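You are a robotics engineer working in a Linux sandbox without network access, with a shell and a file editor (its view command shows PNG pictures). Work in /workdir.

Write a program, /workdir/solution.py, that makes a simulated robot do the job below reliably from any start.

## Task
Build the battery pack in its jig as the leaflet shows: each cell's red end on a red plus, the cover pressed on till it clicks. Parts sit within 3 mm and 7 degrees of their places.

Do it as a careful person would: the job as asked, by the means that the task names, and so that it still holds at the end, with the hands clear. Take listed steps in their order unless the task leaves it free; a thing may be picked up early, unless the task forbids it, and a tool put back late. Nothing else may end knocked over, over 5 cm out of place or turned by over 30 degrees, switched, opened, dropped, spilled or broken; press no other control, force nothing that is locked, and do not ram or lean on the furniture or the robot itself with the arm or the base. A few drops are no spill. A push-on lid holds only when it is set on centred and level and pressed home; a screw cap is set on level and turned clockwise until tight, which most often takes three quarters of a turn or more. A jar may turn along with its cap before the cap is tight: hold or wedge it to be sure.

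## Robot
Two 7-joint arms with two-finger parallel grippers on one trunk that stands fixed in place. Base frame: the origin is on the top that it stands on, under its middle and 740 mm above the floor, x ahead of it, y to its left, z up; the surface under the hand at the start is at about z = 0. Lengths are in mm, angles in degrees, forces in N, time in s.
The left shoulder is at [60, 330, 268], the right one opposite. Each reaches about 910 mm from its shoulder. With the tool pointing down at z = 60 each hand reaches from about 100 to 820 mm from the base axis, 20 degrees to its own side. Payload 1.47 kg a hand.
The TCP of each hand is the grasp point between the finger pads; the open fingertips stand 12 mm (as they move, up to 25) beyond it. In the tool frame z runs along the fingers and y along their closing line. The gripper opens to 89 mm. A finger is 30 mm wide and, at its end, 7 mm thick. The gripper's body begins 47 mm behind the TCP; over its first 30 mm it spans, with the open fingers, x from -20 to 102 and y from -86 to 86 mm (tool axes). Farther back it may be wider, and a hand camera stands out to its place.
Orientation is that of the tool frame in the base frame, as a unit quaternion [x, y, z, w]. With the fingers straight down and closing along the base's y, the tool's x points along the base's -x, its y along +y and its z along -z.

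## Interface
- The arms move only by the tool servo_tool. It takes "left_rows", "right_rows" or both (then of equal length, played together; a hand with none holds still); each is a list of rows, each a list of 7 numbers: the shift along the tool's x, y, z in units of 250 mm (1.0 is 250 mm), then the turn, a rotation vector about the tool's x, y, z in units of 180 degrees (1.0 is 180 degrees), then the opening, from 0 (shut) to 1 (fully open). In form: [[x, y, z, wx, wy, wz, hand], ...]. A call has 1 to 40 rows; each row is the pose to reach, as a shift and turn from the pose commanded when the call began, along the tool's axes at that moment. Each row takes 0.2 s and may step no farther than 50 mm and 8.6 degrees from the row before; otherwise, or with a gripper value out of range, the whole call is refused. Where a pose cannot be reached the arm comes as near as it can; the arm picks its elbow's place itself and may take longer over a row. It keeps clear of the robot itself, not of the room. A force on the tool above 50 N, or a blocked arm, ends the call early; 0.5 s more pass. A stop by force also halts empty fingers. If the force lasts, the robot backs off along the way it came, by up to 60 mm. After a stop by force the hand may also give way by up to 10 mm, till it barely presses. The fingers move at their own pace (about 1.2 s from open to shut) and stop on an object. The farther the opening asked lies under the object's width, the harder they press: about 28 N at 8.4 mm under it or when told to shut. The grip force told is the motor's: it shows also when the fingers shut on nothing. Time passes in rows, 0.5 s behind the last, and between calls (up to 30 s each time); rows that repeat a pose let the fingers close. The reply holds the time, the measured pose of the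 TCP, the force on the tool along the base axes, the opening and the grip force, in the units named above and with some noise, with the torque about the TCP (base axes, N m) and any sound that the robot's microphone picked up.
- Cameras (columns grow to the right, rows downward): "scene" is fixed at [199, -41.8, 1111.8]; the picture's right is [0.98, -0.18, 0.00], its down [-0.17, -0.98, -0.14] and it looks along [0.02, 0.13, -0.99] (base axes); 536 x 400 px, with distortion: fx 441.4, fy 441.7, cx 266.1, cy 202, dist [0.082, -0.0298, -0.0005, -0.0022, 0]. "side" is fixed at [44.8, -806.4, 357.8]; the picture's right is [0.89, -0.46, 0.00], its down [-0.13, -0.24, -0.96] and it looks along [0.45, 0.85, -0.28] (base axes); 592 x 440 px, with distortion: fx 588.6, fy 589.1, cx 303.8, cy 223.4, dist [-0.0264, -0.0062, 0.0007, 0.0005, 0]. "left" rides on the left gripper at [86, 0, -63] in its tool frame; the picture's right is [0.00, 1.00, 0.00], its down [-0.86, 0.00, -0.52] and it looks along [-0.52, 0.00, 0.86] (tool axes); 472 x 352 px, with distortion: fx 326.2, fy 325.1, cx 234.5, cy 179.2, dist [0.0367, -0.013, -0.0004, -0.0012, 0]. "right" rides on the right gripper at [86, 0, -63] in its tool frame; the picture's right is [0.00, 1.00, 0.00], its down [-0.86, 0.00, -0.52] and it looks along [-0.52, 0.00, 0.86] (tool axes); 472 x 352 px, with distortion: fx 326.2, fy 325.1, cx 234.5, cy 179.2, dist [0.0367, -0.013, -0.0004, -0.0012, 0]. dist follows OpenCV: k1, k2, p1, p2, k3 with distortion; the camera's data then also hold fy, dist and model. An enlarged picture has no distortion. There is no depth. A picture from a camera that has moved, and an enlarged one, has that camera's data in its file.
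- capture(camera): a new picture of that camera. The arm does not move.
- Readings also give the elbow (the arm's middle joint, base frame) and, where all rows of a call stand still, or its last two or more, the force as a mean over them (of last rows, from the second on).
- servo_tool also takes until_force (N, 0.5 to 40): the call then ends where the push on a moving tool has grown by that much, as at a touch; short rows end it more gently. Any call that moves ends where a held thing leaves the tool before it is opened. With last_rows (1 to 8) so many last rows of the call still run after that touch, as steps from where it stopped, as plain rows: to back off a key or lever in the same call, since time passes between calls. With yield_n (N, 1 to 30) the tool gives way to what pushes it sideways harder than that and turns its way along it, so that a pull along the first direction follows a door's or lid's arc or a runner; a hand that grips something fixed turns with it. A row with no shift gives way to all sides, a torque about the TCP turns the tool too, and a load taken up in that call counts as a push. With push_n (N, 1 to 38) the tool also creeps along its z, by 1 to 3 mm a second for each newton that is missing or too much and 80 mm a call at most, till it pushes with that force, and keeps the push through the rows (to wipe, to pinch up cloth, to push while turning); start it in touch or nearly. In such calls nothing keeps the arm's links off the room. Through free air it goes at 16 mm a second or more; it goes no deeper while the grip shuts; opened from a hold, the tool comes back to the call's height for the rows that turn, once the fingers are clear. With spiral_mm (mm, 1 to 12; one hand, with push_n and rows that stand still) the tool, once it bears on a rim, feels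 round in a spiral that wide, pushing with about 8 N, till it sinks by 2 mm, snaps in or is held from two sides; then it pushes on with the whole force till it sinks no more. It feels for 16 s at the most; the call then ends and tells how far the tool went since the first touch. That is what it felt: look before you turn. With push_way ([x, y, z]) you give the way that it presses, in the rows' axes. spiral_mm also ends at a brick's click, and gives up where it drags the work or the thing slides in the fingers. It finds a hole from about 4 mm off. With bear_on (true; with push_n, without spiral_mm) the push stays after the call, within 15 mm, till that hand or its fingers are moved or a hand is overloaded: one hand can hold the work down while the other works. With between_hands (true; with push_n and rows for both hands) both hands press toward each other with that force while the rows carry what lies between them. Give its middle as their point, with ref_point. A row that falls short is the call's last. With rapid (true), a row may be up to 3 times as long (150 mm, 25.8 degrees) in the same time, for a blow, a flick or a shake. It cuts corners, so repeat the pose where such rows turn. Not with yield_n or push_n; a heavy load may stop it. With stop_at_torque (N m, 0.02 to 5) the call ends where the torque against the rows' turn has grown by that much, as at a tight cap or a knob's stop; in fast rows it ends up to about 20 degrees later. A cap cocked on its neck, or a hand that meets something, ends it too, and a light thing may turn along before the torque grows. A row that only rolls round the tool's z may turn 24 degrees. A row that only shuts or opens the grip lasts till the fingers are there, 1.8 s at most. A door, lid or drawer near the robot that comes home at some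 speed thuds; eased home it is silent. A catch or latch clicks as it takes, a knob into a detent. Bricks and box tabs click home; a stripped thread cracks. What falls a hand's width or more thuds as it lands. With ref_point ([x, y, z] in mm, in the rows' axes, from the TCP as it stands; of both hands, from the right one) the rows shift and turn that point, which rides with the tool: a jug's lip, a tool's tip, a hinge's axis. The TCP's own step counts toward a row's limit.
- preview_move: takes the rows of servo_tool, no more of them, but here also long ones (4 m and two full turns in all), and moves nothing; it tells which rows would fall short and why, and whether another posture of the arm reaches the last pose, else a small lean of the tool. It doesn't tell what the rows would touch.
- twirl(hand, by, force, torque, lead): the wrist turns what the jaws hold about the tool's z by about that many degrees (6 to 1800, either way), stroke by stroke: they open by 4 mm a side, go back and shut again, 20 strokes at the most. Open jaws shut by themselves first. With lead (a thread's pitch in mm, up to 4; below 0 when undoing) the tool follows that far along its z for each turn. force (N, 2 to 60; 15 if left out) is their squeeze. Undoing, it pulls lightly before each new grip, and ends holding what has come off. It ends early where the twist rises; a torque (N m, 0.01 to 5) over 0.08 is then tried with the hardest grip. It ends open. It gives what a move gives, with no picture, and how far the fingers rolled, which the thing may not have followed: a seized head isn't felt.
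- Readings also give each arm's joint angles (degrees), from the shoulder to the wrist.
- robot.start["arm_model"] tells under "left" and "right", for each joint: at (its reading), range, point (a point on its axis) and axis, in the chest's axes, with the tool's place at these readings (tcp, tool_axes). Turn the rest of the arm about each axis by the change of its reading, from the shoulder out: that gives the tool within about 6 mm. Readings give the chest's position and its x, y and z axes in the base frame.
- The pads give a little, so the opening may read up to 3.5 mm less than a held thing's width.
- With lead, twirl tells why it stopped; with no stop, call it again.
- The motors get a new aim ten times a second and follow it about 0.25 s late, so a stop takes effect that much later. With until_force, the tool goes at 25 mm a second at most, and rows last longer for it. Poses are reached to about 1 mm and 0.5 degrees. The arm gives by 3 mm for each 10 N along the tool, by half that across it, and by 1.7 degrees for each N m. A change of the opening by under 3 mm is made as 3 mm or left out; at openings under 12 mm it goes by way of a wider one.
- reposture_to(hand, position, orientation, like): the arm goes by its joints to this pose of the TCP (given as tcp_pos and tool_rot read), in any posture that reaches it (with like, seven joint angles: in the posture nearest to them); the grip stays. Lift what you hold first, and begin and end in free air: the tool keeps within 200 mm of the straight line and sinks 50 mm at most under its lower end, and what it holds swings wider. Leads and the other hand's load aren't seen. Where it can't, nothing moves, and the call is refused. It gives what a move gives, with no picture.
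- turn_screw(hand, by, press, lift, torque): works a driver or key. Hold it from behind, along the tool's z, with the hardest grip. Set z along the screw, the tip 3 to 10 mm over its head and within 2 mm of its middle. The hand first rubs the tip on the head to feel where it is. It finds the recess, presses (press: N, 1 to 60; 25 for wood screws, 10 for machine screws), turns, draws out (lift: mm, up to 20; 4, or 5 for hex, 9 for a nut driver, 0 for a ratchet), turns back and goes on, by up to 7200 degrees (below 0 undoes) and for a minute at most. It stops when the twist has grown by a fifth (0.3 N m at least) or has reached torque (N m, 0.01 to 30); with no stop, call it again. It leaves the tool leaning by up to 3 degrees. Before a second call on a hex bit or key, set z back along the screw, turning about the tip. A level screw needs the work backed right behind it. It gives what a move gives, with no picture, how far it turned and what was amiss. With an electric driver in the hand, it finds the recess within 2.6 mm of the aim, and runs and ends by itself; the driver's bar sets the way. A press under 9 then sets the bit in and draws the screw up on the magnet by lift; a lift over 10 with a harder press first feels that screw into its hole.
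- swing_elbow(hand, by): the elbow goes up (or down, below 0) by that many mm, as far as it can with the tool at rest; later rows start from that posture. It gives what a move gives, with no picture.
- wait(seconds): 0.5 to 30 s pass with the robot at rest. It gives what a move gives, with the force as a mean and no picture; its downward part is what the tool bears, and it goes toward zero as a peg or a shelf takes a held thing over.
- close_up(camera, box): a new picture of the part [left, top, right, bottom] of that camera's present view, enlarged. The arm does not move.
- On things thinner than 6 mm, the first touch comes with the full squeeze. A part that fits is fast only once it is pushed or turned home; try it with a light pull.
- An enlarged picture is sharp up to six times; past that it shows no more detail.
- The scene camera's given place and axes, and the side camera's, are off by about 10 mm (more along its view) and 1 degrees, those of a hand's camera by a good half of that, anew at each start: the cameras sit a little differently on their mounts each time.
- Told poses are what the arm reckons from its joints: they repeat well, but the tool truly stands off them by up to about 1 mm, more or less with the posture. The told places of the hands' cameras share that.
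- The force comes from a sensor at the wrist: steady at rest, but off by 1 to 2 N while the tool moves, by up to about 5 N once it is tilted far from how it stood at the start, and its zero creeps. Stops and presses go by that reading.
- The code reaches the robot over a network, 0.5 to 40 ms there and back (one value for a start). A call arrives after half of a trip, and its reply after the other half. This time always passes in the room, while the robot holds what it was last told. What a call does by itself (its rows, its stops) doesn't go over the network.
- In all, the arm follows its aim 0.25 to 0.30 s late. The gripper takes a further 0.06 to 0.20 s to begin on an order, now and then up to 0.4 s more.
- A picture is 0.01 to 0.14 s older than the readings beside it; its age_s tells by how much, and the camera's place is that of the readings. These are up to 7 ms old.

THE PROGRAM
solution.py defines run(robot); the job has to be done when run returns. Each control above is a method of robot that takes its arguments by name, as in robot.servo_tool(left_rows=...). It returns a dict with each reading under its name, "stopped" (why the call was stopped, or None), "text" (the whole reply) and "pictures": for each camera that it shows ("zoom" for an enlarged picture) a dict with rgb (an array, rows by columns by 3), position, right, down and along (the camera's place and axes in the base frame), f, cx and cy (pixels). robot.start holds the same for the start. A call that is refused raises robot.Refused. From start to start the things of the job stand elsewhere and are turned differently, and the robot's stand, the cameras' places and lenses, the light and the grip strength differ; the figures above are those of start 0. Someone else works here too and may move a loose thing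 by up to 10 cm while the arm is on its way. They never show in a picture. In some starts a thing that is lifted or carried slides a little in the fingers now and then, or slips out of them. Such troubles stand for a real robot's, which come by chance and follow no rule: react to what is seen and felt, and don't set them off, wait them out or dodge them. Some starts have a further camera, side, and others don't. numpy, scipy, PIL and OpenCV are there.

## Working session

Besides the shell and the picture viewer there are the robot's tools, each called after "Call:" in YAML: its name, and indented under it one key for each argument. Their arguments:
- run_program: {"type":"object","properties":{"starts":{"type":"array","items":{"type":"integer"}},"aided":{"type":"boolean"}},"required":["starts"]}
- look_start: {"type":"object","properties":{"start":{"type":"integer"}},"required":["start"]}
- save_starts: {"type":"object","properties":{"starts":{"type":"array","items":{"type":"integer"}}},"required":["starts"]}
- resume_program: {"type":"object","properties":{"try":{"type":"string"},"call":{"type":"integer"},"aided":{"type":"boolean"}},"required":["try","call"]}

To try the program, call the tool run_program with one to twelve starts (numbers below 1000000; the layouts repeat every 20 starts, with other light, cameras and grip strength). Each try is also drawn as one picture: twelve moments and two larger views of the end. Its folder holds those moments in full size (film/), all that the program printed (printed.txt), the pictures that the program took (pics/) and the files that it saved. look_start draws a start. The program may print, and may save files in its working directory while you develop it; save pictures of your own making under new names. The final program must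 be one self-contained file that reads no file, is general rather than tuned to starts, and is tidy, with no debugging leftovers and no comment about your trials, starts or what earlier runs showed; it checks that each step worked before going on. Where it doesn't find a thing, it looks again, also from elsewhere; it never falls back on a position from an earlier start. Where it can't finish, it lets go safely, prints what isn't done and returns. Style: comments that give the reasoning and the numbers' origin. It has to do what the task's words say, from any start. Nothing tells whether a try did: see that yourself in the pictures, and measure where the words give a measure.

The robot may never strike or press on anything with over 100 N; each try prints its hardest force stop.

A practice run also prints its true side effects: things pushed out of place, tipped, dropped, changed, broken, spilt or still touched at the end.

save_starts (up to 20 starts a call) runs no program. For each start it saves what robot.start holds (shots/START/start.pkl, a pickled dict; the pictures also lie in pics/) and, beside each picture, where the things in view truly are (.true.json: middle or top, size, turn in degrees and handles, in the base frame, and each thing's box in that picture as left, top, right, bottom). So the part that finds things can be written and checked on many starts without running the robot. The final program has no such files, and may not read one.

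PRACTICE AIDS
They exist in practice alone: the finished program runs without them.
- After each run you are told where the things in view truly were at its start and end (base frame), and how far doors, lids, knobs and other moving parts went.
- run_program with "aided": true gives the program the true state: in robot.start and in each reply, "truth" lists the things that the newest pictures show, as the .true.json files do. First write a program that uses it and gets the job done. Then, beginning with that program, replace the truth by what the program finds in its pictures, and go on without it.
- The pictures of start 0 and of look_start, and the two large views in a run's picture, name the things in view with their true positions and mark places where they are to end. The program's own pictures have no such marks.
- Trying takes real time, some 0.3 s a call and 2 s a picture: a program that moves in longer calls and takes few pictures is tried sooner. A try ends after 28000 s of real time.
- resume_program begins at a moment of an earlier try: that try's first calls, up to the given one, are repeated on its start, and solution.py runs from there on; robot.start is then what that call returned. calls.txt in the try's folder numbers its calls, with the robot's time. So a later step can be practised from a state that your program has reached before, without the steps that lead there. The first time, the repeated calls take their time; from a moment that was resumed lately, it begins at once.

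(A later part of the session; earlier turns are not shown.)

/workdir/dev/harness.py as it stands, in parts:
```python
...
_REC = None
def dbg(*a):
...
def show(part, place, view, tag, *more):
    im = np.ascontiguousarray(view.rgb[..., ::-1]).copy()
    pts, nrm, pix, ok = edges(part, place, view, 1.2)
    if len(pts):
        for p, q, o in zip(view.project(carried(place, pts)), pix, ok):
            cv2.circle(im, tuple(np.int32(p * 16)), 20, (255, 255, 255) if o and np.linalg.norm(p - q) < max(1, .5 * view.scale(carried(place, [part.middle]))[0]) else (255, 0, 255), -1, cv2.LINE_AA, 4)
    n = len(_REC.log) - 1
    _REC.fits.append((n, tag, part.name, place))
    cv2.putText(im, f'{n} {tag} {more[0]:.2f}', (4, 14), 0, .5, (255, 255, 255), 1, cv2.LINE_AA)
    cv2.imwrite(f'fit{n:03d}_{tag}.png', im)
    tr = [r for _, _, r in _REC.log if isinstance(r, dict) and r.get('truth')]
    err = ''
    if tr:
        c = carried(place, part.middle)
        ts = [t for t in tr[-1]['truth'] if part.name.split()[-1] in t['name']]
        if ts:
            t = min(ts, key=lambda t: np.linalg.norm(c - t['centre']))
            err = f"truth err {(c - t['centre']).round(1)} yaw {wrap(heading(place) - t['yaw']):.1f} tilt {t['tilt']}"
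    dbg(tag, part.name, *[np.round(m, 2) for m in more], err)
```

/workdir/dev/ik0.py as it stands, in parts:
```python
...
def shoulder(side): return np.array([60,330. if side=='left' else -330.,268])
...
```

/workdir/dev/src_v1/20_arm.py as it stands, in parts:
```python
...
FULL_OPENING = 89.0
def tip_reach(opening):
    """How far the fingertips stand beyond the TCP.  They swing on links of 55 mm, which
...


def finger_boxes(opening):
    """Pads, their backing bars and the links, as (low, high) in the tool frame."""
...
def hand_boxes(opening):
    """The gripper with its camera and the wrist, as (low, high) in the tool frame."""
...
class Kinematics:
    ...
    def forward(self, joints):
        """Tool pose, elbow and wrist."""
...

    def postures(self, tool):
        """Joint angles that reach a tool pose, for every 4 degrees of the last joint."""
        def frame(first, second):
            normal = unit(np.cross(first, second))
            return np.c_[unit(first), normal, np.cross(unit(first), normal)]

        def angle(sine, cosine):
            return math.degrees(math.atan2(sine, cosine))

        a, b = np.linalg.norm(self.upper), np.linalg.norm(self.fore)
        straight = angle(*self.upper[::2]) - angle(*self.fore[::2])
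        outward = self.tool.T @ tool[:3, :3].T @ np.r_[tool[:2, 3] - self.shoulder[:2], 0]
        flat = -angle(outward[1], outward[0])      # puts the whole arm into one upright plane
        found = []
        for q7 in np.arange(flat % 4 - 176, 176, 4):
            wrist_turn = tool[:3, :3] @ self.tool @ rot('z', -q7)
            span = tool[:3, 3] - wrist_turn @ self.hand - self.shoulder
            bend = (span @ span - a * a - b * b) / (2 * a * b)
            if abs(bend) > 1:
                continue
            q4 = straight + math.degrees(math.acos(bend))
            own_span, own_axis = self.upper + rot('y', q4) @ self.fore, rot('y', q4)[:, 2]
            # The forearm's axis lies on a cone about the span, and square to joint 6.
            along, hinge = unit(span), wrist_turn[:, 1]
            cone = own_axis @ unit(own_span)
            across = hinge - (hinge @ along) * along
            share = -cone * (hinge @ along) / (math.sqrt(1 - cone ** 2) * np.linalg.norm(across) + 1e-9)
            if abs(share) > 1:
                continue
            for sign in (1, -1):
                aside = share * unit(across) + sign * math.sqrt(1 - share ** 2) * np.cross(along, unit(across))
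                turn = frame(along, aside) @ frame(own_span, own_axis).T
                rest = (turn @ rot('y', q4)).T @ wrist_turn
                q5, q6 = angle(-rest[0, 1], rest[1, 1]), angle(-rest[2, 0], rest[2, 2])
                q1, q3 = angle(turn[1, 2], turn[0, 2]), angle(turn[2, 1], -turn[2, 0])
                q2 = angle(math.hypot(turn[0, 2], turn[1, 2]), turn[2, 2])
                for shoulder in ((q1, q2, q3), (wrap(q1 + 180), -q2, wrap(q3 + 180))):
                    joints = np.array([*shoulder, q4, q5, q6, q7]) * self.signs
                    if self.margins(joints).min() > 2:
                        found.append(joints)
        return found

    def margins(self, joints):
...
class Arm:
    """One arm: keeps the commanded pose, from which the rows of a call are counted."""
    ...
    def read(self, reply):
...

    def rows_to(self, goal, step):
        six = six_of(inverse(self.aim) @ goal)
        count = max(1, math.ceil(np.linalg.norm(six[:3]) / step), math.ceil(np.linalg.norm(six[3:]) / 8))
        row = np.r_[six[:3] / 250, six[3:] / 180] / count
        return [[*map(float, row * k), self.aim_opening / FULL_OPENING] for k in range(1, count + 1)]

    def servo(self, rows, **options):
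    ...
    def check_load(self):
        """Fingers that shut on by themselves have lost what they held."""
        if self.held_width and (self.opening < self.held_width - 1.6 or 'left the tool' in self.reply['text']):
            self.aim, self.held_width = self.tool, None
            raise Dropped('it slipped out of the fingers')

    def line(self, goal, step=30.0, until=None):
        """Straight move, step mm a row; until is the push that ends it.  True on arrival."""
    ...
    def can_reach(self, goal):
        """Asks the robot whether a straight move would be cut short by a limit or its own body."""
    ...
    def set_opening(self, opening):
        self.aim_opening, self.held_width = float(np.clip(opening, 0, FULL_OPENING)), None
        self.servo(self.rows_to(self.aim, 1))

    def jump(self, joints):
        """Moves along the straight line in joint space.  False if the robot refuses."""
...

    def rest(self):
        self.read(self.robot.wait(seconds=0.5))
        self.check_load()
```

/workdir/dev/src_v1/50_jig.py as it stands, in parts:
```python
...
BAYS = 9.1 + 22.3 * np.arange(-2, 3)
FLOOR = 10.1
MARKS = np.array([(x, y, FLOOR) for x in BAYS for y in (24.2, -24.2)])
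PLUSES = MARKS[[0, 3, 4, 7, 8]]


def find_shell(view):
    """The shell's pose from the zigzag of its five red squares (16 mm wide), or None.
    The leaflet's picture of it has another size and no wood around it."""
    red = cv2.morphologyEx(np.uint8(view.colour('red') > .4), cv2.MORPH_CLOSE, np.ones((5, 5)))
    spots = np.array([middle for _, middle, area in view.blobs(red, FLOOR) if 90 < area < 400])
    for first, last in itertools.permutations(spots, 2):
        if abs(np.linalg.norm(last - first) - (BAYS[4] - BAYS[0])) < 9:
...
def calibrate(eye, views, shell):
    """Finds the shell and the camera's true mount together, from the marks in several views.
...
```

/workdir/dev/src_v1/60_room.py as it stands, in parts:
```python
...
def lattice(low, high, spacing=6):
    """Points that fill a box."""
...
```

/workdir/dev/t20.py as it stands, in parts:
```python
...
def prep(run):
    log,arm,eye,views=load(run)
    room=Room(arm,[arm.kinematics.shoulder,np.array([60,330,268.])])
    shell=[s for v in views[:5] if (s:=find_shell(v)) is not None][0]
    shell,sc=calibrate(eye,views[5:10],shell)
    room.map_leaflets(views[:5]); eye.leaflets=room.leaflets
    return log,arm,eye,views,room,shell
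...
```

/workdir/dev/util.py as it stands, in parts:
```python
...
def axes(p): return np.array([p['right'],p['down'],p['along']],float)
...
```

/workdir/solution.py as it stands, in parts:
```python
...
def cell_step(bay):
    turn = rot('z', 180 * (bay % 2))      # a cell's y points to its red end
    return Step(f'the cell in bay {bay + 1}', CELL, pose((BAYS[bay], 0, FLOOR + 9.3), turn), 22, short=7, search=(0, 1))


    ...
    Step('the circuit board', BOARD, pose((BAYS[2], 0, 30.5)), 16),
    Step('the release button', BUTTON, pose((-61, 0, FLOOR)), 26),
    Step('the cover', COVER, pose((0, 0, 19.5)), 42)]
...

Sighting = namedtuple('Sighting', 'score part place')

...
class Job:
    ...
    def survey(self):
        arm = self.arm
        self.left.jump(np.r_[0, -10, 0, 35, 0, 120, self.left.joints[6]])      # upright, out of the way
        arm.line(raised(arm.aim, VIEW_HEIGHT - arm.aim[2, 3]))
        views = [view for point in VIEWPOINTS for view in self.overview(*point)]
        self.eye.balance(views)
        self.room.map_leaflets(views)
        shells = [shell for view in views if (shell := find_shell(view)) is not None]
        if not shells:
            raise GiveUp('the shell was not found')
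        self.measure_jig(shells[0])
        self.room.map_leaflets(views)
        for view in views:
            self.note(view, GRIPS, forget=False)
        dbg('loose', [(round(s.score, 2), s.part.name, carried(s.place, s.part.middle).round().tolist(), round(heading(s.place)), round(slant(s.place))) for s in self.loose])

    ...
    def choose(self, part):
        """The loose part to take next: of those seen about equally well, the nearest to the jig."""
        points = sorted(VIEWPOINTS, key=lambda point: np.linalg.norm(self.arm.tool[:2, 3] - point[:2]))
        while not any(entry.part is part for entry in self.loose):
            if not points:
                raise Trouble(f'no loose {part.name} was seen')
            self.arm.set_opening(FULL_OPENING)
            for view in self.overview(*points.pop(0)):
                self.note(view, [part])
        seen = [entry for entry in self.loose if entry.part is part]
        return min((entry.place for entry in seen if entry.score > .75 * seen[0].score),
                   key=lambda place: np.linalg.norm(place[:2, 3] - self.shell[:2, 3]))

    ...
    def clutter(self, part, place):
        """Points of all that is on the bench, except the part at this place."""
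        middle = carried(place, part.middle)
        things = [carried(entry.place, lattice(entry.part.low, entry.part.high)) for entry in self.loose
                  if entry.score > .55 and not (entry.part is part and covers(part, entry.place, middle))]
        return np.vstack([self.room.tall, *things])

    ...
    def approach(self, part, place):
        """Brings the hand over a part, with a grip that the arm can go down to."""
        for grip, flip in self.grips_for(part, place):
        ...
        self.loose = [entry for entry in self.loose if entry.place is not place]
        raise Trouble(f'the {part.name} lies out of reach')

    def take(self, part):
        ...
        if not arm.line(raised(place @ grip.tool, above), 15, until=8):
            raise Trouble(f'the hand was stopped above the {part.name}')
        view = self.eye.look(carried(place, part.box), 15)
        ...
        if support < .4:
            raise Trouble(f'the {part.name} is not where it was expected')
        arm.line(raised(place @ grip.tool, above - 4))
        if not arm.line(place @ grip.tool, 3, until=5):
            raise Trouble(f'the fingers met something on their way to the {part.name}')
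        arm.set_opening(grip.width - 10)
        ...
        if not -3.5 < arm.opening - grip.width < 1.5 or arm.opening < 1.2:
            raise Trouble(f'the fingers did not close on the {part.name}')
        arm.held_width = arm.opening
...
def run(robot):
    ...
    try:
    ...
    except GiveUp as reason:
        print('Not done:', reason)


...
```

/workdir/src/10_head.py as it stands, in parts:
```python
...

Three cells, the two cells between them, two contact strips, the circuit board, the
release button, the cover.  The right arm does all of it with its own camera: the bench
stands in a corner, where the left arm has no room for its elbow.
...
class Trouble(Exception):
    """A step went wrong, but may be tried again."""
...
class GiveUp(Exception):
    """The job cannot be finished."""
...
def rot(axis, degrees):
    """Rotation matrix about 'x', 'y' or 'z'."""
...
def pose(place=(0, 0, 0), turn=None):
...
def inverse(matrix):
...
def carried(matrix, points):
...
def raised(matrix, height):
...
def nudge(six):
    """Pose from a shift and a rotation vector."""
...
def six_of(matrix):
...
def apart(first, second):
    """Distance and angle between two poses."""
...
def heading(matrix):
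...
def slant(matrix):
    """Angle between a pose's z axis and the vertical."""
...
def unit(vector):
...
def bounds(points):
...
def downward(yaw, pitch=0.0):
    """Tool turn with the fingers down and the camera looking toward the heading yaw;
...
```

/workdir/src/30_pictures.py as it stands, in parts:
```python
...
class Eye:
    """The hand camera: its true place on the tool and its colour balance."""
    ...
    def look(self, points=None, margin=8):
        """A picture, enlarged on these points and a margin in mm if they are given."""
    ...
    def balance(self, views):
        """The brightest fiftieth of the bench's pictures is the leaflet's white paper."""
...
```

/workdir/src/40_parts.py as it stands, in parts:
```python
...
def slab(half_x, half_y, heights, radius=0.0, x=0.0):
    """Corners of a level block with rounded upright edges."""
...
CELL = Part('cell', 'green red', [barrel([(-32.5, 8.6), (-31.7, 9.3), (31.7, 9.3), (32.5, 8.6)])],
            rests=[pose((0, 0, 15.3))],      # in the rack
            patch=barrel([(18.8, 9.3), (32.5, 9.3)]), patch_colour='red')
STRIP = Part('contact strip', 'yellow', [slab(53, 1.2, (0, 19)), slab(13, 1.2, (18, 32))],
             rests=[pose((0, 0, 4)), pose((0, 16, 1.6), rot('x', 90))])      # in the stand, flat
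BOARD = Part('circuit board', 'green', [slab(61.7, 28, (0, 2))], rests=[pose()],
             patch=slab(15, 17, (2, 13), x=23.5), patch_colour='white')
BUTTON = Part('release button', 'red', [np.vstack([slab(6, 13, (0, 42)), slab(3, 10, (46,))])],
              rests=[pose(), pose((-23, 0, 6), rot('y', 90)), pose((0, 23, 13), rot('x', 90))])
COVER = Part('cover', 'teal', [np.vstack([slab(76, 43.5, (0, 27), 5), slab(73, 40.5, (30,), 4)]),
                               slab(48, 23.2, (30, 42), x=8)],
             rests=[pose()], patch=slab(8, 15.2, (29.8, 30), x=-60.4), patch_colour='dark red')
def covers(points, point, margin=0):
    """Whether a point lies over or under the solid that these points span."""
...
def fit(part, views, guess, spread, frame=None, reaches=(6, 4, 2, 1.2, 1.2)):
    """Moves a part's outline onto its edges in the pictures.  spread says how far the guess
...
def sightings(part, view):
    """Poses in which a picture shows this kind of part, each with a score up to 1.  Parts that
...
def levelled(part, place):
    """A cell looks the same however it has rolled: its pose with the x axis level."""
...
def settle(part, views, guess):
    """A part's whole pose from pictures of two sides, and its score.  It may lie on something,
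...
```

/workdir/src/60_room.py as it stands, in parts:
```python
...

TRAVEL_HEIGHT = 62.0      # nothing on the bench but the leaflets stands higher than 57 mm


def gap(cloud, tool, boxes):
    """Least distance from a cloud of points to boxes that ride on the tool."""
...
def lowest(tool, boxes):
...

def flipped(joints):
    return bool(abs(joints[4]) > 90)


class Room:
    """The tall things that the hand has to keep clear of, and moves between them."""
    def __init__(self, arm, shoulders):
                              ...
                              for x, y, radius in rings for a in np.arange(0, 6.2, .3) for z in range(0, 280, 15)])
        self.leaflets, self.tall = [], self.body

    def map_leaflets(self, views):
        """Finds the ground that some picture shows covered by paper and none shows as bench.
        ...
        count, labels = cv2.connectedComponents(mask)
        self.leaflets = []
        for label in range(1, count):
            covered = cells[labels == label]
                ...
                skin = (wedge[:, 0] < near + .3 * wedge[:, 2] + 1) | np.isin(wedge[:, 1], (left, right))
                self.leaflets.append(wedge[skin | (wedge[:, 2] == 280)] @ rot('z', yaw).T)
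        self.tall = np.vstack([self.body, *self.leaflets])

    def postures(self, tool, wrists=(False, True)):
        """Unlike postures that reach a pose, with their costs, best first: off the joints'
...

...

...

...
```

View /workdir/pics/m.png

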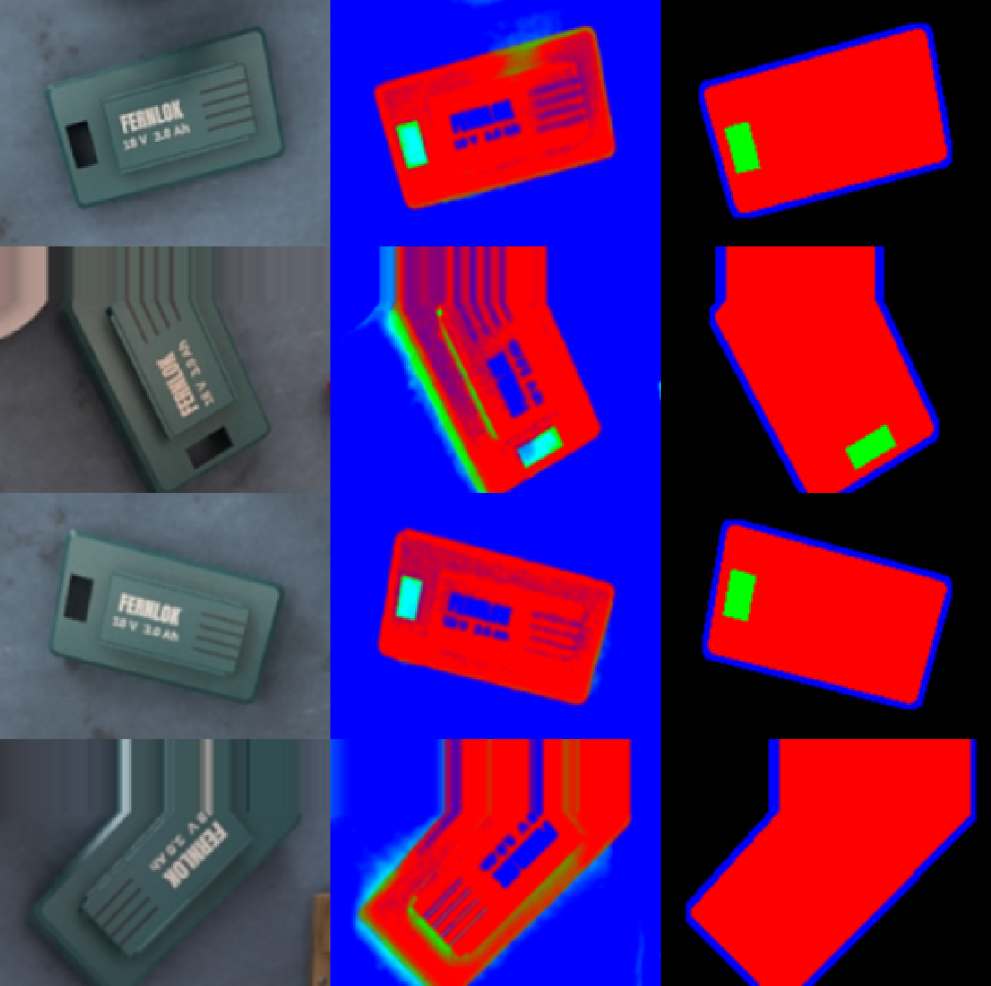

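```bash
cd /workdir && python3 - <<'E'
p='src/20_arm.py'; s=open(p).read()
s=s.replace('''    def rows_to(self, goal, step):
        six = six_of(inverse(self.aim) @ goal)
        count = max(1, math.ceil(np.linalg.norm(six[:3]) / step), math.ceil(np.linalg.norm(six[3:]) / 8))
        row = np.r_[six[:3] / 250, six[3:] / 180] / count
        return [[*map(float, row * k), self.aim_opening / FULL_OPENING] for k in range(1, count + 1)]
''','''    def row(self, goal):
        six = six_of(inverse(self.aim) @ goal) / (250, 250, 250, 180, 180, 180)
        return [*six.tolist(), self.aim_opening / FULL_OPENING]

    def rows_to(self, goal, step):
        six = six_of(inverse(self.aim) @ goal)
        count = max(1, math.ceil(np.linalg.norm(six[:3]) / step), math.ceil(np.linalg.norm(six[3:]) / 8))
        return [self.row(self.aim @ nudge(six * k / count)) for k in range(1, count + 1)]
''')
s=s.replace('''        self.servo(self.rows_to(self.aim, 1))
''','''        self.servo([self.row(self.aim)])
''')
s=s.replace('''    def rest(self):
        self.read(self.robot.wait(seconds=0.5))
''','''    def glide(self, joints):
        """The same way at 75 mm/s, so that a load which slips out is not flung."""
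        def tools(count):
            return [self.kinematics.forward(q)[0] for q in np.linspace(self.joints, joints, count + 1)]

        strides = np.array([apart(*pair) for pair in itertools.pairwise(tools(20))]).max(axis=0) * 20
        path = tools(math.ceil(max(strides / (15, 7))) + 1)[1:]
        for first in range(0, len(path), 24):      # under half a turn a call
            self.servo([self.row(tool) for tool in path[first:first + 24]])
            if self.reply['stopped']:
                self.aim = self.tool
                raise Trouble('the move was stopped: ' + self.reply['stopped'])
            self.aim = path[first:first + 24][-1]

    def rest(self, seconds=0.5):
        self.read(self.robot.wait(seconds=seconds))
''')
s=s.replace("""        if self.held_width and (self.opening""","""        if self.held_width and (self.opening""")
open(p,'w').write(s)

p='src/60_room.py'; s=open(p).read()
s=s.replace('''TRAVEL_HEIGHT = 62.0      # nothing on the bench but the leaflets stands higher than 57 mm


''','')
s=s.replace('''def flipped(joints):
    return bool(abs(joints[4]) > 90)


''','')
s=s.replace('''        self.leaflets, self.tall = [], self.body
''','''        self.tall = self.body
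        self.level = BUTTON.high[2] + 6      # moves stay over the highest part on the bench
''')
s=s.replace("        self.leaflets = []\n","        leaflets = []\n").replace("self.leaflets.append","leaflets.append")
s=s.replace("        self.tall = np.vstack([self.body, *self.leaflets])\n","        self.tall = np.vstack([self.body, *leaflets])\n        return leaflets\n")
a=s.index('    def postures')
s=s[:a]+'''    def postures(self, tool):
        """Unlike postures that reach a pose, with their costs, best first: off the joints'
        limits, in one upright plane (the told pose then errs alike each time), elbow high.
        The wrist is never flipped, since that swings the hand far out."""
        kinematics = self.arm.kinematics

        def cost(joints):
            return (np.maximum(20 - kinematics.margins(joints), 0).sum() * 3 + .2 * abs(joints[2])
                    + .3 * abs(joints[4]) - .2 * kinematics.forward(joints)[1][2]
                    + .05 * abs(joints - self.arm.joints).sum())

        best = []
        for joints in sorted((q for q in kinematics.postures(tool) if abs(q[4]) < 90), key=cost):
            if all(abs(joints - other).max() > 25 for _, other in best):
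                best.append((cost(joints), joints))
        return best[:3]

    def above(self, tool, boxes):
        """The pose over this one at which the hand can travel."""
        return raised(tool, max(0, self.level + 3 - lowest(tool, boxes)))

    def way_clear(self, joints, boxes):
        """Whether the hand stays high and off the tall things along a line in joint space."""
        count = 4 + int(abs(joints - self.arm.joints).max() / 6)
        tools = [self.arm.kinematics.forward(q)[0] for q in np.linspace(self.arm.joints, joints, count)]
        heights = [lowest(tool, boxes) for tool in tools]
        if min(heights) < min(self.level, heights[0] - 1):
            return False
        gaps = [gap(self.tall, tool, boxes) for tool in tools]
        return min(gaps) >= min(20, gaps[0] - 1, gaps[-1] - 1) and gaps[-1] > 3

    def swing(self, joints):
        """Goes to a posture; in three legs where the robot finds the swing too wide for one."""
        if self.arm.held_width:
            self.arm.glide(joints)
        return self.arm.jump(joints) or all(
            self.arm.jump(leg) for leg in np.linspace(self.arm.joints, joints, 4)[1:])

    def travel(self, goal, load=(), onward=None):
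        """Takes the tool to a pose, as low as the way allows, and in a posture from which it
        can go straight on to onward.  load holds the boxes of what is carried."""
        arm = self.arm
        boxes = hand_boxes(arm.opening) + list(load)
        dead_ends = []
        for lift in (0, 15, 40, 100, 200):
            rise = goal[2, 3] + lift - arm.aim[2, 3]
            for _, joints in self.postures(raised(goal, lift)):
                if any(abs(joints - other).max() < 25 for other in dead_ends):
                    continue
                if lift and rise > 5 and not self.way_clear(joints, boxes):
                    arm.line(raised(arm.aim, rise))
                    rise = 0
                if self.way_clear(joints, boxes) and self.swing(joints):
                    if (not lift or arm.can_reach(goal) and arm.line(goal)) and (
                            onward is None or arm.can_reach(onward)):
                        return True
                    dead_ends.append(joints)
                    if len(dead_ends) == 2:
                        return False
        return False
'''
open(p,'w').write(s)

p='src/50_jig.py'; s=open(p).read()
s=s.replace('''PLUSES = MARKS[[0, 3, 4, 7, 8]]
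''','''PLUSES = MARKS[[0, 3, 4, 7, 8]]
RIM = slab(76, 40, (24.5,))
SHELL_BULK = np.vstack(
    [lattice((-89, -55, 14), (89, 55, 14), 5), lattice((-74, -38, 19.5), (74, 38, 19.5), 4)]      # jig, dividers
    + [lattice((-75, y, 24.5), (75, y, 24.5), 3) for y in (-40, -38.4, 38.4, 40)]                 # rim
    + [lattice((x, -39, 24.5), (x, 39, 24.5), 3) for x in (-74, 74)]
    + [lattice((x - 4, y - 4, 30.5), (x + 4, y + 4, 30.5), 4) for x in (-48.8, 67) for y in (-20, 20)]      # posts
    + [[(x, -20.1, 36.8) for x in (-48.8, 67)], lattice((-69, -15, 26.8), (-53, 15, 26.8), 4)])   # pins, pocket
''')
open(p,'w').write(s)
E
cat > src/70_job.py <<'E'


# ------------------------------------------------------------------------ grips and steps

SPARE = 300      # the cost of a grip that only serves to set a part aside for a better one


class Grip:
    """A way to hold a part, in the part's frame: the width between the pads, the point between
    the fingertips, the hand's heading and lean, and how much higher it may be taken."""

    def __init__(self, width, tips, yaw, lean=0, play=3, cost=0):
        self.width, self.opening, self.play = width, width + 10, play
        self.tool = pose(tips, downward(yaw, lean)) @ pose((0, 0, -tip_reach(width)))
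        self.cost, self.spare = cost + abs(lean) + np.hypot(*tips[:2]) / 2, cost >= SPARE


ALONG, ACROSS = (0, 180), (90, -90)      # headings at which the pads close along a part's y and x
GRIPS = {
    # By the ends, since neighbours leave no room at the sides; the tips just pass the axis.
    CELL: [Grip(65, (x, 0, -1), yaw, lean, 7.5, SPARE * bool(x))
           for yaw in ALONG for lean in (0, -20, 20, -40) for x in (0, -8, 8)]
    + [Grip(18.6, (0, y, -4), yaw, lean, 4.5, SPARE + 30)
       for yaw in ACROSS for lean in (0, -25, 20) for y in (0, -16, 16)],
    STRIP: [Grip(2.4, (0, 0, 20.5), yaw) for yaw in ALONG]
    + [Grip(2.4, (0, 0, 22), yaw, lean, 3, SPARE) for yaw in ALONG for lean in (-25, 20)],
    BOARD: [Grip(width, (23.5, 0, 5), yaw, lean, 3 + abs(lean) / 5, cost + SPARE * bool(lean))      # by the connector
            for width, yaws, cost in ((34, ALONG, 0), (30, ACROSS, 20)) for yaw in yaws for lean in (0, -20, 20, -40)],
    # The steep leans take a button that has fallen over and stand it up.
    BUTTON: [Grip(width, (0, 0, 30), yaw, lean, 6, cost + SPARE * bool(lean))
             for width, yaws, cost in ((12, ACROSS, 0), (26, ALONG, 40)) for yaw in yaws
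             for lean in (0, -25, 25, -45, -60)],
    # By the rail.  Leaning outward reaches a cover that lies close under the shoulder.
    COVER: [Grip(46.4, (x, 0, 32), yaw, lean, 3 + abs(lean) / 4, SPARE * bool(lean or x))
            for yaw in ALONG for lean in (0, -20, -35, -45) for x in (0, -24, 34)],
}

# How a part goes in: from how high it starts, under which height it is surely within its
# guides, and the spacing along and across the shell at which a missed seat is felt for.
Entry = namedtuple('Entry', 'lead inside spacing')
ENTRIES = {CELL: Entry(22, 1.5, (3, .9)), STRIP: Entry(22, 7.5, (2.5, .9)), BOARD: Entry(16, 3, (1.1, 1.1)),
           BUTTON: Entry(26, 10, (1.2, 1.2)), COVER: Entry(42, 5, (1.5, 1.5))}
SEARCH = [(0, 0), (0, 1), (0, -1), (1, 0), (-1, 0), (1, 1), (-1, -1), (1, -1), (-1, 1), (2, 0), (-2, 0), (0, 2), (0, -2)]

# A step's seat is in the shell's frame; filled is the height up to which the pack hides it.
Step = namedtuple('Step', 'name part seat filled')


def cell_step(bay):
    turn = rot('z', 180 * (bay % 2))      # a cell's y points to its red end
    return Step(f'the cell in bay {bay + 1}', CELL, pose((BAYS[bay], 0, FLOOR + 9.3), turn), 19.5)


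# The leaflet's panels 2 to 7; within a panel the order is free.
PANELS = [[cell_step(bay) for bay in (0, 2, 4)],
          [cell_step(bay) for bay in (1, 3)],
          [Step(f'the {side} contact strip', STRIP, pose((BAYS[2], y, FLOOR)), 27)
           for side, y in (('far', 36.4), ('near', -36.4))],
          [Step('the circuit board', BOARD, pose((BAYS[2], 0, 30.5)), 27)],
          [Step('the release button', BUTTON, pose((-61, 0, FLOOR)), 32.5)],
          [Step('the cover', COVER, pose((0, 0, 19.5)), 0)]]


def twins(part, place):
    """The poses in which a part looks the same."""
    return [place, place @ pose(turn=rot('z', 180))] if part in (STRIP, BUTTON) else [place]


def alike(part, first, second, distance, angle):
    """Whether two poses of a part agree within a distance and an angle."""
    middle = pose(part.middle)
    return any(np.less(apart(levelled(part, twin) @ middle, second @ middle), (distance, angle)).all()
               for twin in twins(part, first))


# ------------------------------------------------------------------------------ looking

# x, y and pitch of the tool for pictures of the whole bench, from above the leaflet's top.
VIEWPOINTS = [(270, -350, -25), (330, -350, 10), (270, -110, -25), (300, 0, 15), (270, 150, -25)]
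VIEW_HEIGHT = 380

Sighting = namedtuple('Sighting', 'score part place')


class Bench:
    """What the pictures have shown: the shell, the parts in it and those that lie about."""

    def __init__(self, arm, eye, room):
        self.arm, self.eye, self.room = arm, eye, room
        self.shell = None
        self.loose, self.done = [], []

    def overviews(self):
        self.arm.set_opening(FULL_OPENING)
        points = VIEWPOINTS if self.arm.tool[1, 3] < -100 else VIEWPOINTS[::-1]
        return [self.eye.look() for x, y, pitch in points
                if self.room.travel(pose((x, y, VIEW_HEIGHT), downward(0, pitch)))]

    def survey(self):
        self.arm.line(raised(self.arm.aim, VIEW_HEIGHT - self.arm.aim[2, 3]))
        views = self.overviews()
        self.eye.balance(views)
        self.room.map_leaflets(views)
        shells = [shell for view in views if (shell := find_shell(view)) is not None]
        if not shells:
            raise GiveUp('the shell was not found')
        self.measure_jig(shells[0])
        self.eye.leaflets = self.room.map_leaflets(views)
        for view in views:
            for part in GRIPS:
                self.note(part, view)
        rim = carried(self.shell, RIM)      # its red squares are no button
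        self.loose = [entry for entry in self.loose if not covers(rim, entry.place[:3, 3])]
        dbg('loose', brief(self.loose))

    def measure_jig(self, shell):
        views = []
        for x, y, z, yaw in ((-30, 10, 290, 90), (30, 10, 150, 90), (0, 0, 190, 0), (0, -10, 150, -90), (0, 0, 190, 180)):
            if self.room.travel(shell @ pose((BAYS[2] + x, y, z), downward(yaw))):
                views.append(self.eye.look(carried(shell, MARKS), 32))
        self.shell, scatter = calibrate(self.eye, views, shell)
        dbg('shell', self.shell[:2, 3], heading(self.shell), scatter)

    def note(self, part, view):
        """Adds what a picture shows of one kind of part.  Of two sightings in one place the
        better stands, and a cell's red end is not taken for the button."""
        fresh = [Sighting(score, part, place) for score, place in sightings(part, view) if score > .33 and not any(
            step.part is part and alike(part, place, self.shell @ step.seat, 9, 20) for step in self.done)]
        entries, self.loose = self.loose + fresh, []
        for new in sorted(entries, key=lambda entry: (entry.part is BUTTON, -entry.score)):
            rivals = [old for old in self.loose if old.part is new.part or (old.part, new.part) == (CELL, BUTTON)]
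            if not any(covers(carried(old.place, old.part.box), carried(new.place, new.part.middle), 3) for old in rivals):
                self.loose.append(new)

    def forget(self, part, place, within):
        middle = carried(place, part.middle)
        self.loose = [entry for entry in self.loose if entry.part is not part
                      or np.linalg.norm(carried(entry.place, part.middle) - middle) > within]

    def search(self, part):
        """Looks over the whole bench again for one kind of part."""
        self.loose = [entry for entry in self.loose if entry.part is not part]
        for view in self.overviews():
            self.note(part, view)
        dbg('search', brief([e for e in self.loose if e.part is part]))

    def choose(self, part):
        """The loose part to take next: of those seen about equally well, the nearest to the jig."""
        seen = [entry for entry in self.loose if entry.part is part]
        if not seen:
            raise Trouble(f'no loose {part.name} was seen')
        return min((entry.place for entry in seen if entry.score > .6 * seen[0].score),
                   key=lambda place: np.linalg.norm(place[:2, 3] - self.shell[:2, 3]))

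    def lookouts(self, part, place):
        """Takes the camera to two poses, 25 degrees apart or more, that show a place aslant."""
        middle, options = carried(place, part.middle), []
        target = carried(self.eye.mount, (0, -12, 225))      # off the fingers, and the cover fits in
        for turn, pitch in itertools.product((45, 135, 225, 315), (0, -30, 20)):
            tool = pose(middle, downward(heading(place) + turn, pitch)) @ pose(-target)
            room = gap(self.room.tall, tool, hand_boxes(FULL_OPENING))
            options += [(cost + abs(pitch) + 3 * max(0, 40 - room), tool)
                        for cost, _ in self.room.postures(tool)[:1] if room > 10]
        rays = []
        for _, tool in sorted(options, key=lambda option: option[0]):
            ray = (tool @ self.eye.mount)[:3, 2]
            if len(rays) < 2 and all(ray @ other < .9 for other in rays) and self.room.travel(tool):
                rays.append(ray)
                yield

    def locate(self, part, guess):
        """The pose of the part that lies at or near a guess, from two close pictures."""
        self.arm.set_opening(FULL_OPENING)
        views = [self.eye.look(carried(guess, part.box), 30) for _ in self.lookouts(part, guess)]
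        if not views:
            raise Trouble(f'the camera cannot get near the {part.name}')
        middle = carried(guess, part.middle)
        guesses = [guess] + [place for _, place in sightings(part, views[0])
                             if np.linalg.norm(carried(place, part.middle) - middle) < 16
                             and not alike(part, place, guess, 2, 4)]
        if part is BUTTON:      # only a chamfer tells which end of a fallen button is its top
            end_for_end = pose(part.middle, rot('x', 180)) @ pose(-part.middle)
            guesses += [place @ end_for_end for place in guesses if slant(place) > 45]
        score, place = max((settle(part, views, guess) for guess in guesses), key=lambda entry: entry[0])
        for view in views:
            show(part, place, view, 'locate', score, len(guesses))
        if score < .3:
            raise Trouble(f'the {part.name} is not where it was expected')
        return place

    def clutter(self, part, place):
        """Points of all that is on the bench, except the part at this place."""
        own = carried(place, part.box)
        others = [entry for entry in self.loose if entry.score > .42 and not (
            entry.part is part and covers(own, carried(entry.place, part.middle), 3))]
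        return np.vstack([self.room.tall, carried(self.shell, SHELL_BULK)]
                         + [carried(entry.place, entry.part.bulk) for entry in others]
                         + [carried(self.shell @ step.seat, step.part.bulk) for step in self.done])


# ---------------------------------------------------------------------------------- job

class Job:
    def __init__(self, robot):
        self.arm, self.left = Arm(robot, 'right'), Arm(robot, 'left')
        self.eye = Eye(robot, self.arm)
        self.room = Room(self.arm, [self.arm.kinematics.shoulder, self.left.kinematics.shoulder])
        self.bench = Bench(self.arm, self.eye, self.room)
        self.vacated = []      # grooves of the rack and the stand that parts were taken from
        self.barred = []       # tool poses at which a grip has failed
        self.part = self.grip = self.held = self.origin = None      # the load, and its pose in the tool

    # ---- taking

    def grips_for(self, part, place):
        """The grips that fit the part where it lies, best first, each with its tool pose."""
        cloud = np.vstack([self.bench.clutter(part, place), carried(place, part.bulk)])
        options = []
        for grip in GRIPS[part]:
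            boxes = hand_boxes(grip.opening) + finger_boxes(grip.width + 3)
            tools = (raised(place @ grip.tool, lift) for lift in np.arange(0, grip.play + .1, 1.5))
            tool = next((tool for tool in tools if tool[2, 2] < -.45 and lowest(tool, boxes) > .7
                         and all(gap(cloud, raised(tool, height), boxes) > .7 for height in (0, 20, 50))), None)
            if tool is None or any(np.less(apart(tool, other), (6, 10)).all() for other in self.barred):
                continue
            cramp = 3 * max(0, 30 - gap(self.room.tall, tool, boxes)) + 6 * (tool - place @ grip.tool)[2, 3]
            options += [(cost + grip.cost + cramp, grip, tool) for cost, _ in self.room.postures(tool)[:1]]
        return [option[1:] for option in sorted(options, key=lambda option: option[0])]

    def take(self, part, place):
        """Grips a part and lifts it."""
        arm = self.arm
        for grip, tool in self.grips_for(part, place)[:8]:
            arm.set_opening(grip.opening)
            if self.room.travel(self.room.above(tool, hand_boxes(grip.opening)), onward=tool):
                break
        else:
            raise Trouble(f'the {part.name} lies out of reach')
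        dbg('grip', grip.width, grip.cost, six_of(inverse(place) @ tool))
        # A last look from just above takes out what the told pose errs in this posture.
        hover = carried(place, part.box)[:, 2].max() + 8 - lowest(tool, finger_boxes(grip.opening))
        if not arm.line(raised(tool, hover), 15, until=8):
            raise Trouble(f'the hand was stopped above the {part.name}')
        view = self.eye.look(carried(place, part.box), 15)
        fine, support = fit(part, [view], place, (1.5, 1.5, .05, .05, .05, 1.5), reaches=(3, 2, 1.2, 1.2))
        show(part, fine, view, 'near', support, six_of(inverse(place) @ fine))
        if support < .35:
            raise Trouble(f'the {part.name} has moved')
        tool = fine @ inverse(place) @ tool
        arm.line(raised(tool, hover - 4))
        arm.line(tool, 3, until=5)
        if arm.tool[2, 3] > tool[2, 3] + 2.5:
            self.barred.append(tool)
            raise Trouble(f'the fingers met something on their way to the {part.name}')
        arm.set_opening(grip.width - 10)
        arm.rest()
        if not max(grip.width - 3.5, 1.2) < arm.opening < grip.width + 1.5:
            self.barred.append(tool)
            raise Trouble(f'the fingers did not close on the {part.name}')
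        arm.held_width = arm.opening
        self.part, self.grip, self.origin, self.held = part, grip, fine, inverse(arm.tool) @ fine
        self.bench.forget(part, fine, 12)
        self.measure_load((.5, 1, .1, 1, .05, 2))      # closing pads centre and square it
        if part is CELL and grip.width > 60:      # held by its ends, it can go in with the hand upright
            axis = self.held[:3, 1]
            across = unit(np.cross(axis, (0, 0, -1)))
            self.held[:3, :3] = np.c_[across, axis, np.cross(across, axis)]
        arm.line(raised(arm.aim, 24), 6)
        arm.line(self.room.above(arm.aim, self.boxes()), 15)

    def load(self):
        return [bounds(carried(self.held, self.part.box))]

    def boxes(self):
        return hand_boxes(self.arm.opening) + self.load()

    def measure_load(self, spread):
        """Corrects the load's pose in the tool by a picture; spread is along and about the tool's axes."""
        view = self.eye.look(carried(self.arm.tool @ self.held, self.part.box), 10)
        pads = view.tool @ pose((0, 0, tip_reach(self.arm.opening) - 4))
        place, support = fit(self.part, [view], view.tool @ self.held, spread, pads, reaches=(4, 3, 2, 1.2, 1.2))
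        show(self.part, place, view, 'hand', support, six_of(inverse(pads) @ place @ inverse(view.tool @ self.held) @ pads))
        if support > .45:
            self.held = inverse(view.tool) @ place

    # ---- placing

    def put(self, seat, lowest_tip=0.0):
        """Carries the load to a seat and lowers it in, feeling round where it is blocked.
        Where the fingertips may not go that low, it stops short.  True if it is in."""
        arm, entry = self.arm, ENTRIES[self.part]
        tool = seat @ inverse(self.held)
        if not self.room.travel(self.room.above(tool, self.boxes()), self.load(), raised(tool, entry.lead)):
            raise Trouble(f'no way was found for the {self.part.name}')
        if not arm.line(raised(tool, entry.lead), 12, until=8):
            return False
        # It may have slid between the pads.  Only a broad part shows its depth and pitch.
        broad = self.part in (BOARD, COVER)
        self.measure_load((2, .2, 2 if broad else .05, .2, 4 if broad else .05, .2))
        tool = seat @ inverse(self.held)
        short = max(0, lowest_tip - lowest(tool, finger_boxes(self.grip.width)))
        height = entry.lead - 2
        for shift in SEARCH:
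            aim = pose(self.bench.shell[:3, :3] @ (*np.multiply(shift, entry.spacing), 0)) @ tool
            arm.line(raised(arm.aim, max(0, height - self.height_over(tool))))
            arm.line(raised(aim, height), 2, until=8)
            arm.line(raised(aim, short or -3), 1, until=5)
            dbg('lowered', shift, self.bench.shell[:3, :3].T @ (arm.tool - tool)[:3, 3], short, arm.force)
            if self.height_over(tool) < short + entry.inside:
                if self.height_over(tool) > short + 1 and self.part is not COVER:      # a push levels it in the pads
                    arm.line(raised(aim, -3), 1, until=8)
                    dbg('pushed', self.height_over(tool), arm.force)
                return True
            height = self.height_over(tool) + 3
        return False

    def height_over(self, tool):
        return self.arm.tool[2, 3] - tool[2, 3]

    def release(self):
        arm = self.arm
        arm.set_opening(self.grip.width + 5)
        arm.rest()
        arm.line(raised(arm.aim, 24), 8)
        arm.line(self.room.above(arm.aim, hand_boxes(0)))

    def spots(self):
        """Places to put the load down, where the usual grip can take it: a cell would roll and
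        a strip topple, so they go back into a groove; anything else on the nearest free bench."""
        part, origin = self.part, self.origin
        if part in (CELL, STRIP):
            return [place @ pose(turn=rot('z', turn)) for kind, place in self.vacated if kind is part for turn in (0, 180)]
        fixtures = np.array([place[:2, 3] for _, place in self.vacated] + [self.bench.shell[:2, 3]])
        points = [point for point in lattice((200, -500, 0), (600, 300, 0), 25)
                  if 290 < np.linalg.norm((point - self.room.shoulders[0])[:2]) < 560
                  and np.linalg.norm(fixtures - point[:2], axis=1).min() > 100 + part.high[0]]
        points.sort(key=lambda point: np.linalg.norm(point - origin[:3, 3]))
        yaw = heading(self.arm.aim) - heading(inverse(self.held))
        return [pose(point, rot('z', yaw + turn)) for point in points for turn in (0, 45, -45, 90, -90, 180)]

    def set_aside(self):
        dbg('ASIDE')
        self.arm.line(self.room.above(self.arm.aim, self.boxes()), 10)
        cloud, tries = self.bench.clutter(self.part, self.origin), 0
        for spot in self.spots():
            tool = spot @ inverse(self.held)
            if tool[2, 2] < -.4 and gap(cloud, tool, self.boxes()) > 12 and self.room.postures(tool):
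                tries += 1
                if self.put(spot):
                    self.release()
                    self.bench.loose.insert(0, Sighting(.7, self.part, spot))
                    return
                if tries == 4:
                    break
        raise GiveUp(f'there is no room to put the {self.part.name} down')

    def press_home(self):
        arm = self.arm
        for force in (12, 20, 30, 38):
            arm.servo([arm.row(arm.aim)] * 10, push_n=force)
            arm.aim = arm.tool
            dbg(arm.reply['text'][-300:])
            if 'click' in arm.reply['text']:
                return True
        return False

    # ---- the steps

    def seated(self, steps, place):
        return next((step for step in steps if alike(step.part, place, self.bench.shell @ step.seat, 2.7, 5)), None)

    def advance(self, steps):
        """Gets one more part into one of these seats, and gives that step."""
        part, bench = steps[0].part, self.bench
        place = bench.locate(part, bench.choose(part))
        for _ in range(4):
            if step := self.seated(steps, place):
                bench.forget(part, place, 12)
                return step
            self.take(part, place)
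            if part in (CELL, STRIP) and abs(place[2, 3] - part.rests[0][2, 3]) < .5:
                self.vacated.append((part, place))
            seat = min(twins(part, bench.shell @ steps[0].seat), key=lambda twin: min(
                (cost for cost, _ in self.room.postures(twin @ inverse(self.held))), default=np.inf))
            if not self.grip.spare and self.put(seat, RIM[0, 2] + 1):
                if part is COVER:
                    self.press_home()
                self.release()
                if part is BUTTON:
                    self.room.level = FLOOR + BUTTON.high[2] + 6
                place = bench.locate(part, seat)
                dbg('SEAT', six_of(inverse(seat @ pose(part.middle)) @ place @ pose(part.middle)))
            else:
                self.set_aside()
                place = bench.locate(part, bench.loose[0].place)
        raise Trouble('it would not go in')

    def recover(self, part):
        arm = self.arm
        if arm.held_width:
            self.set_aside()
        arm.set_opening(arm.opening + 4)
        arm.line(self.room.above(arm.aim, hand_boxes(0)), 10)
        self.bench.search(part)

    def build(self):
        self.left.jump(np.r_[0, -10, 0, 35, 0, 120, self.left.joints[6]])      # upright, out of the way
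        self.bench.survey()
        for panel in PANELS:
            steps, troubles = list(panel), 0
            self.eye.jig = carried(self.bench.shell, RIM), panel[0].filled
            while steps:
                try:
                    dbg('=====', steps[0].name)
                    step = self.advance(steps)
                    self.bench.done.append(step)
                    steps = [other for other in steps if other is not step]
                except Trouble as trouble:
                    dbg('TROUBLE', trouble)
                    print(f'{steps[0].name}: {trouble}')
                    troubles += 1
                    if troubles > 4:
                        raise GiveUp(trouble)
                    self.recover(steps[0].part)


def run(robot):
    job = Job(robot)
    try:
        job.build()
        print('Done.')
    except GiveUp as reason:
        print('Not done:', reason)
E
cat >> dev/harness.py <<'E'
def brief(entries):
    return ' '.join(f"[{s.part.name.split()[-1]} {s.score:.2f} {carried(s.place, s.part.middle).round().astype(int).tolist()} {heading(s.place):.0f} {slant(s.place):.0f}]" for s in entries)
E
python3 - <<'E'
p='/workdir/dev/harness.py'; s=open(p).read()
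s=s.replace("""cv2.imwrite(f'fit{n:03d}_{tag}.png', im)""","""cv2.imwrite(f'fit{n:04d}_{len(_REC.fits):03d}_{tag}.png', im)""")
s=s.replace("_REC.fits.append((n, tag, part.name, place))","_REC.fits.append((n, tag, part.name, place, view.tool))")
open(p,'w').write(s)
p='/workdir/dev/t20.py'; s=open(p).read()
s=s.replace("room.map_leaflets(views[:5]); eye.leaflets=room.leaflets","eye.leaflets=room.map_leaflets(views[:5])")
open(p,'w').write(s)
E
dev/build.sh
```

```text
1408 solution.py
```

Call:
run_program:
  starts: [1,0]
  aided: true

```text
start 1: the program ran to its end; ended at 400 s after 313 calls; force stops 0; side effects: none; picture: runs/011_start1/film.png
truly, at the start (base frame, mm): battery cell middle [242.0, 216.0, 15.0], turned -81.0 degrees; battery cell middle [248.0, 184.0, 15.0], turned -81.0 degrees; battery cell middle [253.0, 151.0, 15.0], turned -81.0 degrees; battery cell middle [258.0, 118.0, 15.0], turned -81.0 degrees; battery cell middle [264.0, 86.0, 15.0], turned -81.0 degrees; contact strip middle [342.0, 130.0, 20.0], turned -81.0 degrees; contact strip middle [382.0, 136.0, 20.0], turned -81.0 degrees; circuit board middle [498.0, -396.0, 7.0], turned -78.0 degrees; release button middle [375.0, -18.0, 23.0], turned -162.0 degrees; battery cover middle [206.0, -315.0, 21.0], turned 105.0 degrees; battery leaflet middle [542.0, -24.0, 133.0], turned -91.0 degrees; battery lower shell middle [258.0, -76.0, 22.0], turned -81.0 degrees
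truly, at the end (base frame, mm): battery cell middle [104.0, 159.0, 9.0], turned -31.0 degrees; battery cell middle [254.0, -64.0, 23.0], turned 101.0 degrees; battery cell middle [267.0, -128.0, 19.0], turned -81.0 degrees; battery cell middle [260.0, -84.0, 19.0], turned -82.0 degrees; battery cell middle [253.0, -41.0, 19.0], turned -81.0 degrees; contact strip middle [342.0, 130.0, 20.0], turned -81.0 degrees; contact strip middle [382.0, 136.0, 20.0], turned -81.0 degrees; circuit board middle [498.0, -396.0, 7.0], turned -78.0 degrees; release button middle [375.0, -18.0, 23.0], turned -162.0 degrees; battery cover middle [206.0, -315.0, 21.0], turned 105.0 degrees; battery lower shell middle [259.0, -76.0, 22.0], turned -81.0 degrees; battery leaflet middle [542.0, -24.0, 133.0], turned -91.0 degrees
the cell in bay 2: the cell lies out of reach
the cell in bay 2: the cell lies out of reach
the cell in bay 2: it slipped out of the fingers
the cell in bay 2: the cell lies out of reach
the cell in bay 2: the cell lies out of reach
Not done: the cell lies out of reach

start 0: the program ran to its end; ended at 860 s after 655 calls; force stops 0; side effects: none; picture: runs/011_start0/film.png
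truly, at the start (base frame, mm): battery cell middle [242.0, 366.0, 15.0], turned -81.0 degrees; battery cell middle [248.0, 334.0, 15.0], turned -81.0 degrees; battery cell middle [253.0, 301.0, 15.0], turned -81.0 degrees; battery cell middle [258.0, 268.0, 15.0], turned -81.0 degrees; battery cell middle [263.0, 236.0, 15.0], turned -81.0 degrees; contact strip middle [342.0, 280.0, 20.0], turned -81.0 degrees; contact strip middle [382.0, 286.0, 20.0], turned -81.0 degrees; circuit board middle [372.0, -216.0, 7.0], turned -4.0 degrees; release button middle [158.0, -62.0, 23.0], turned 113.0 degrees; battery cover middle [142.0, -195.0, 21.0], turned -148.0 degrees; short breaker point middle [399.0, -558.0, 84.0], turned -81.0 degrees; battery leaflet middle [530.0, 93.0, 133.0], turned -88.0 degrees
truly, at the end (base frame, mm): battery cell middle [263.0, 46.0, 22.0], turned 99.0 degrees; battery cell middle [255.0, 90.0, 24.0], turned 100.0 degrees; battery cell middle [266.0, 25.0, 20.0], turned -81.0 degrees; battery cell middle [259.0, 69.0, 23.0], turned -80.0 degrees; battery cell middle [252.0, 112.0, 25.0], turned -80.0 degrees; contact strip middle [294.0, 74.0, 30.0], turned -81.0 degrees; contact strip middle [225.0, 62.0, 29.0], turned -81.0 degrees; circuit board middle [259.0, 67.0, 40.0], turned -81.0 degrees; release button middle [248.0, 136.0, 40.0], turned 98.0 degrees; battery cover middle [258.0, 76.0, 43.0], turned -81.0 degrees; battery lower shell middle [258.0, 77.0, 26.0], turned -81.0 degrees; battery leaflet middle [530.0, 93.0, 133.0], turned -88.0 degrees
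the cover: it would not go in
the cover: the cover has moved
Done.
```

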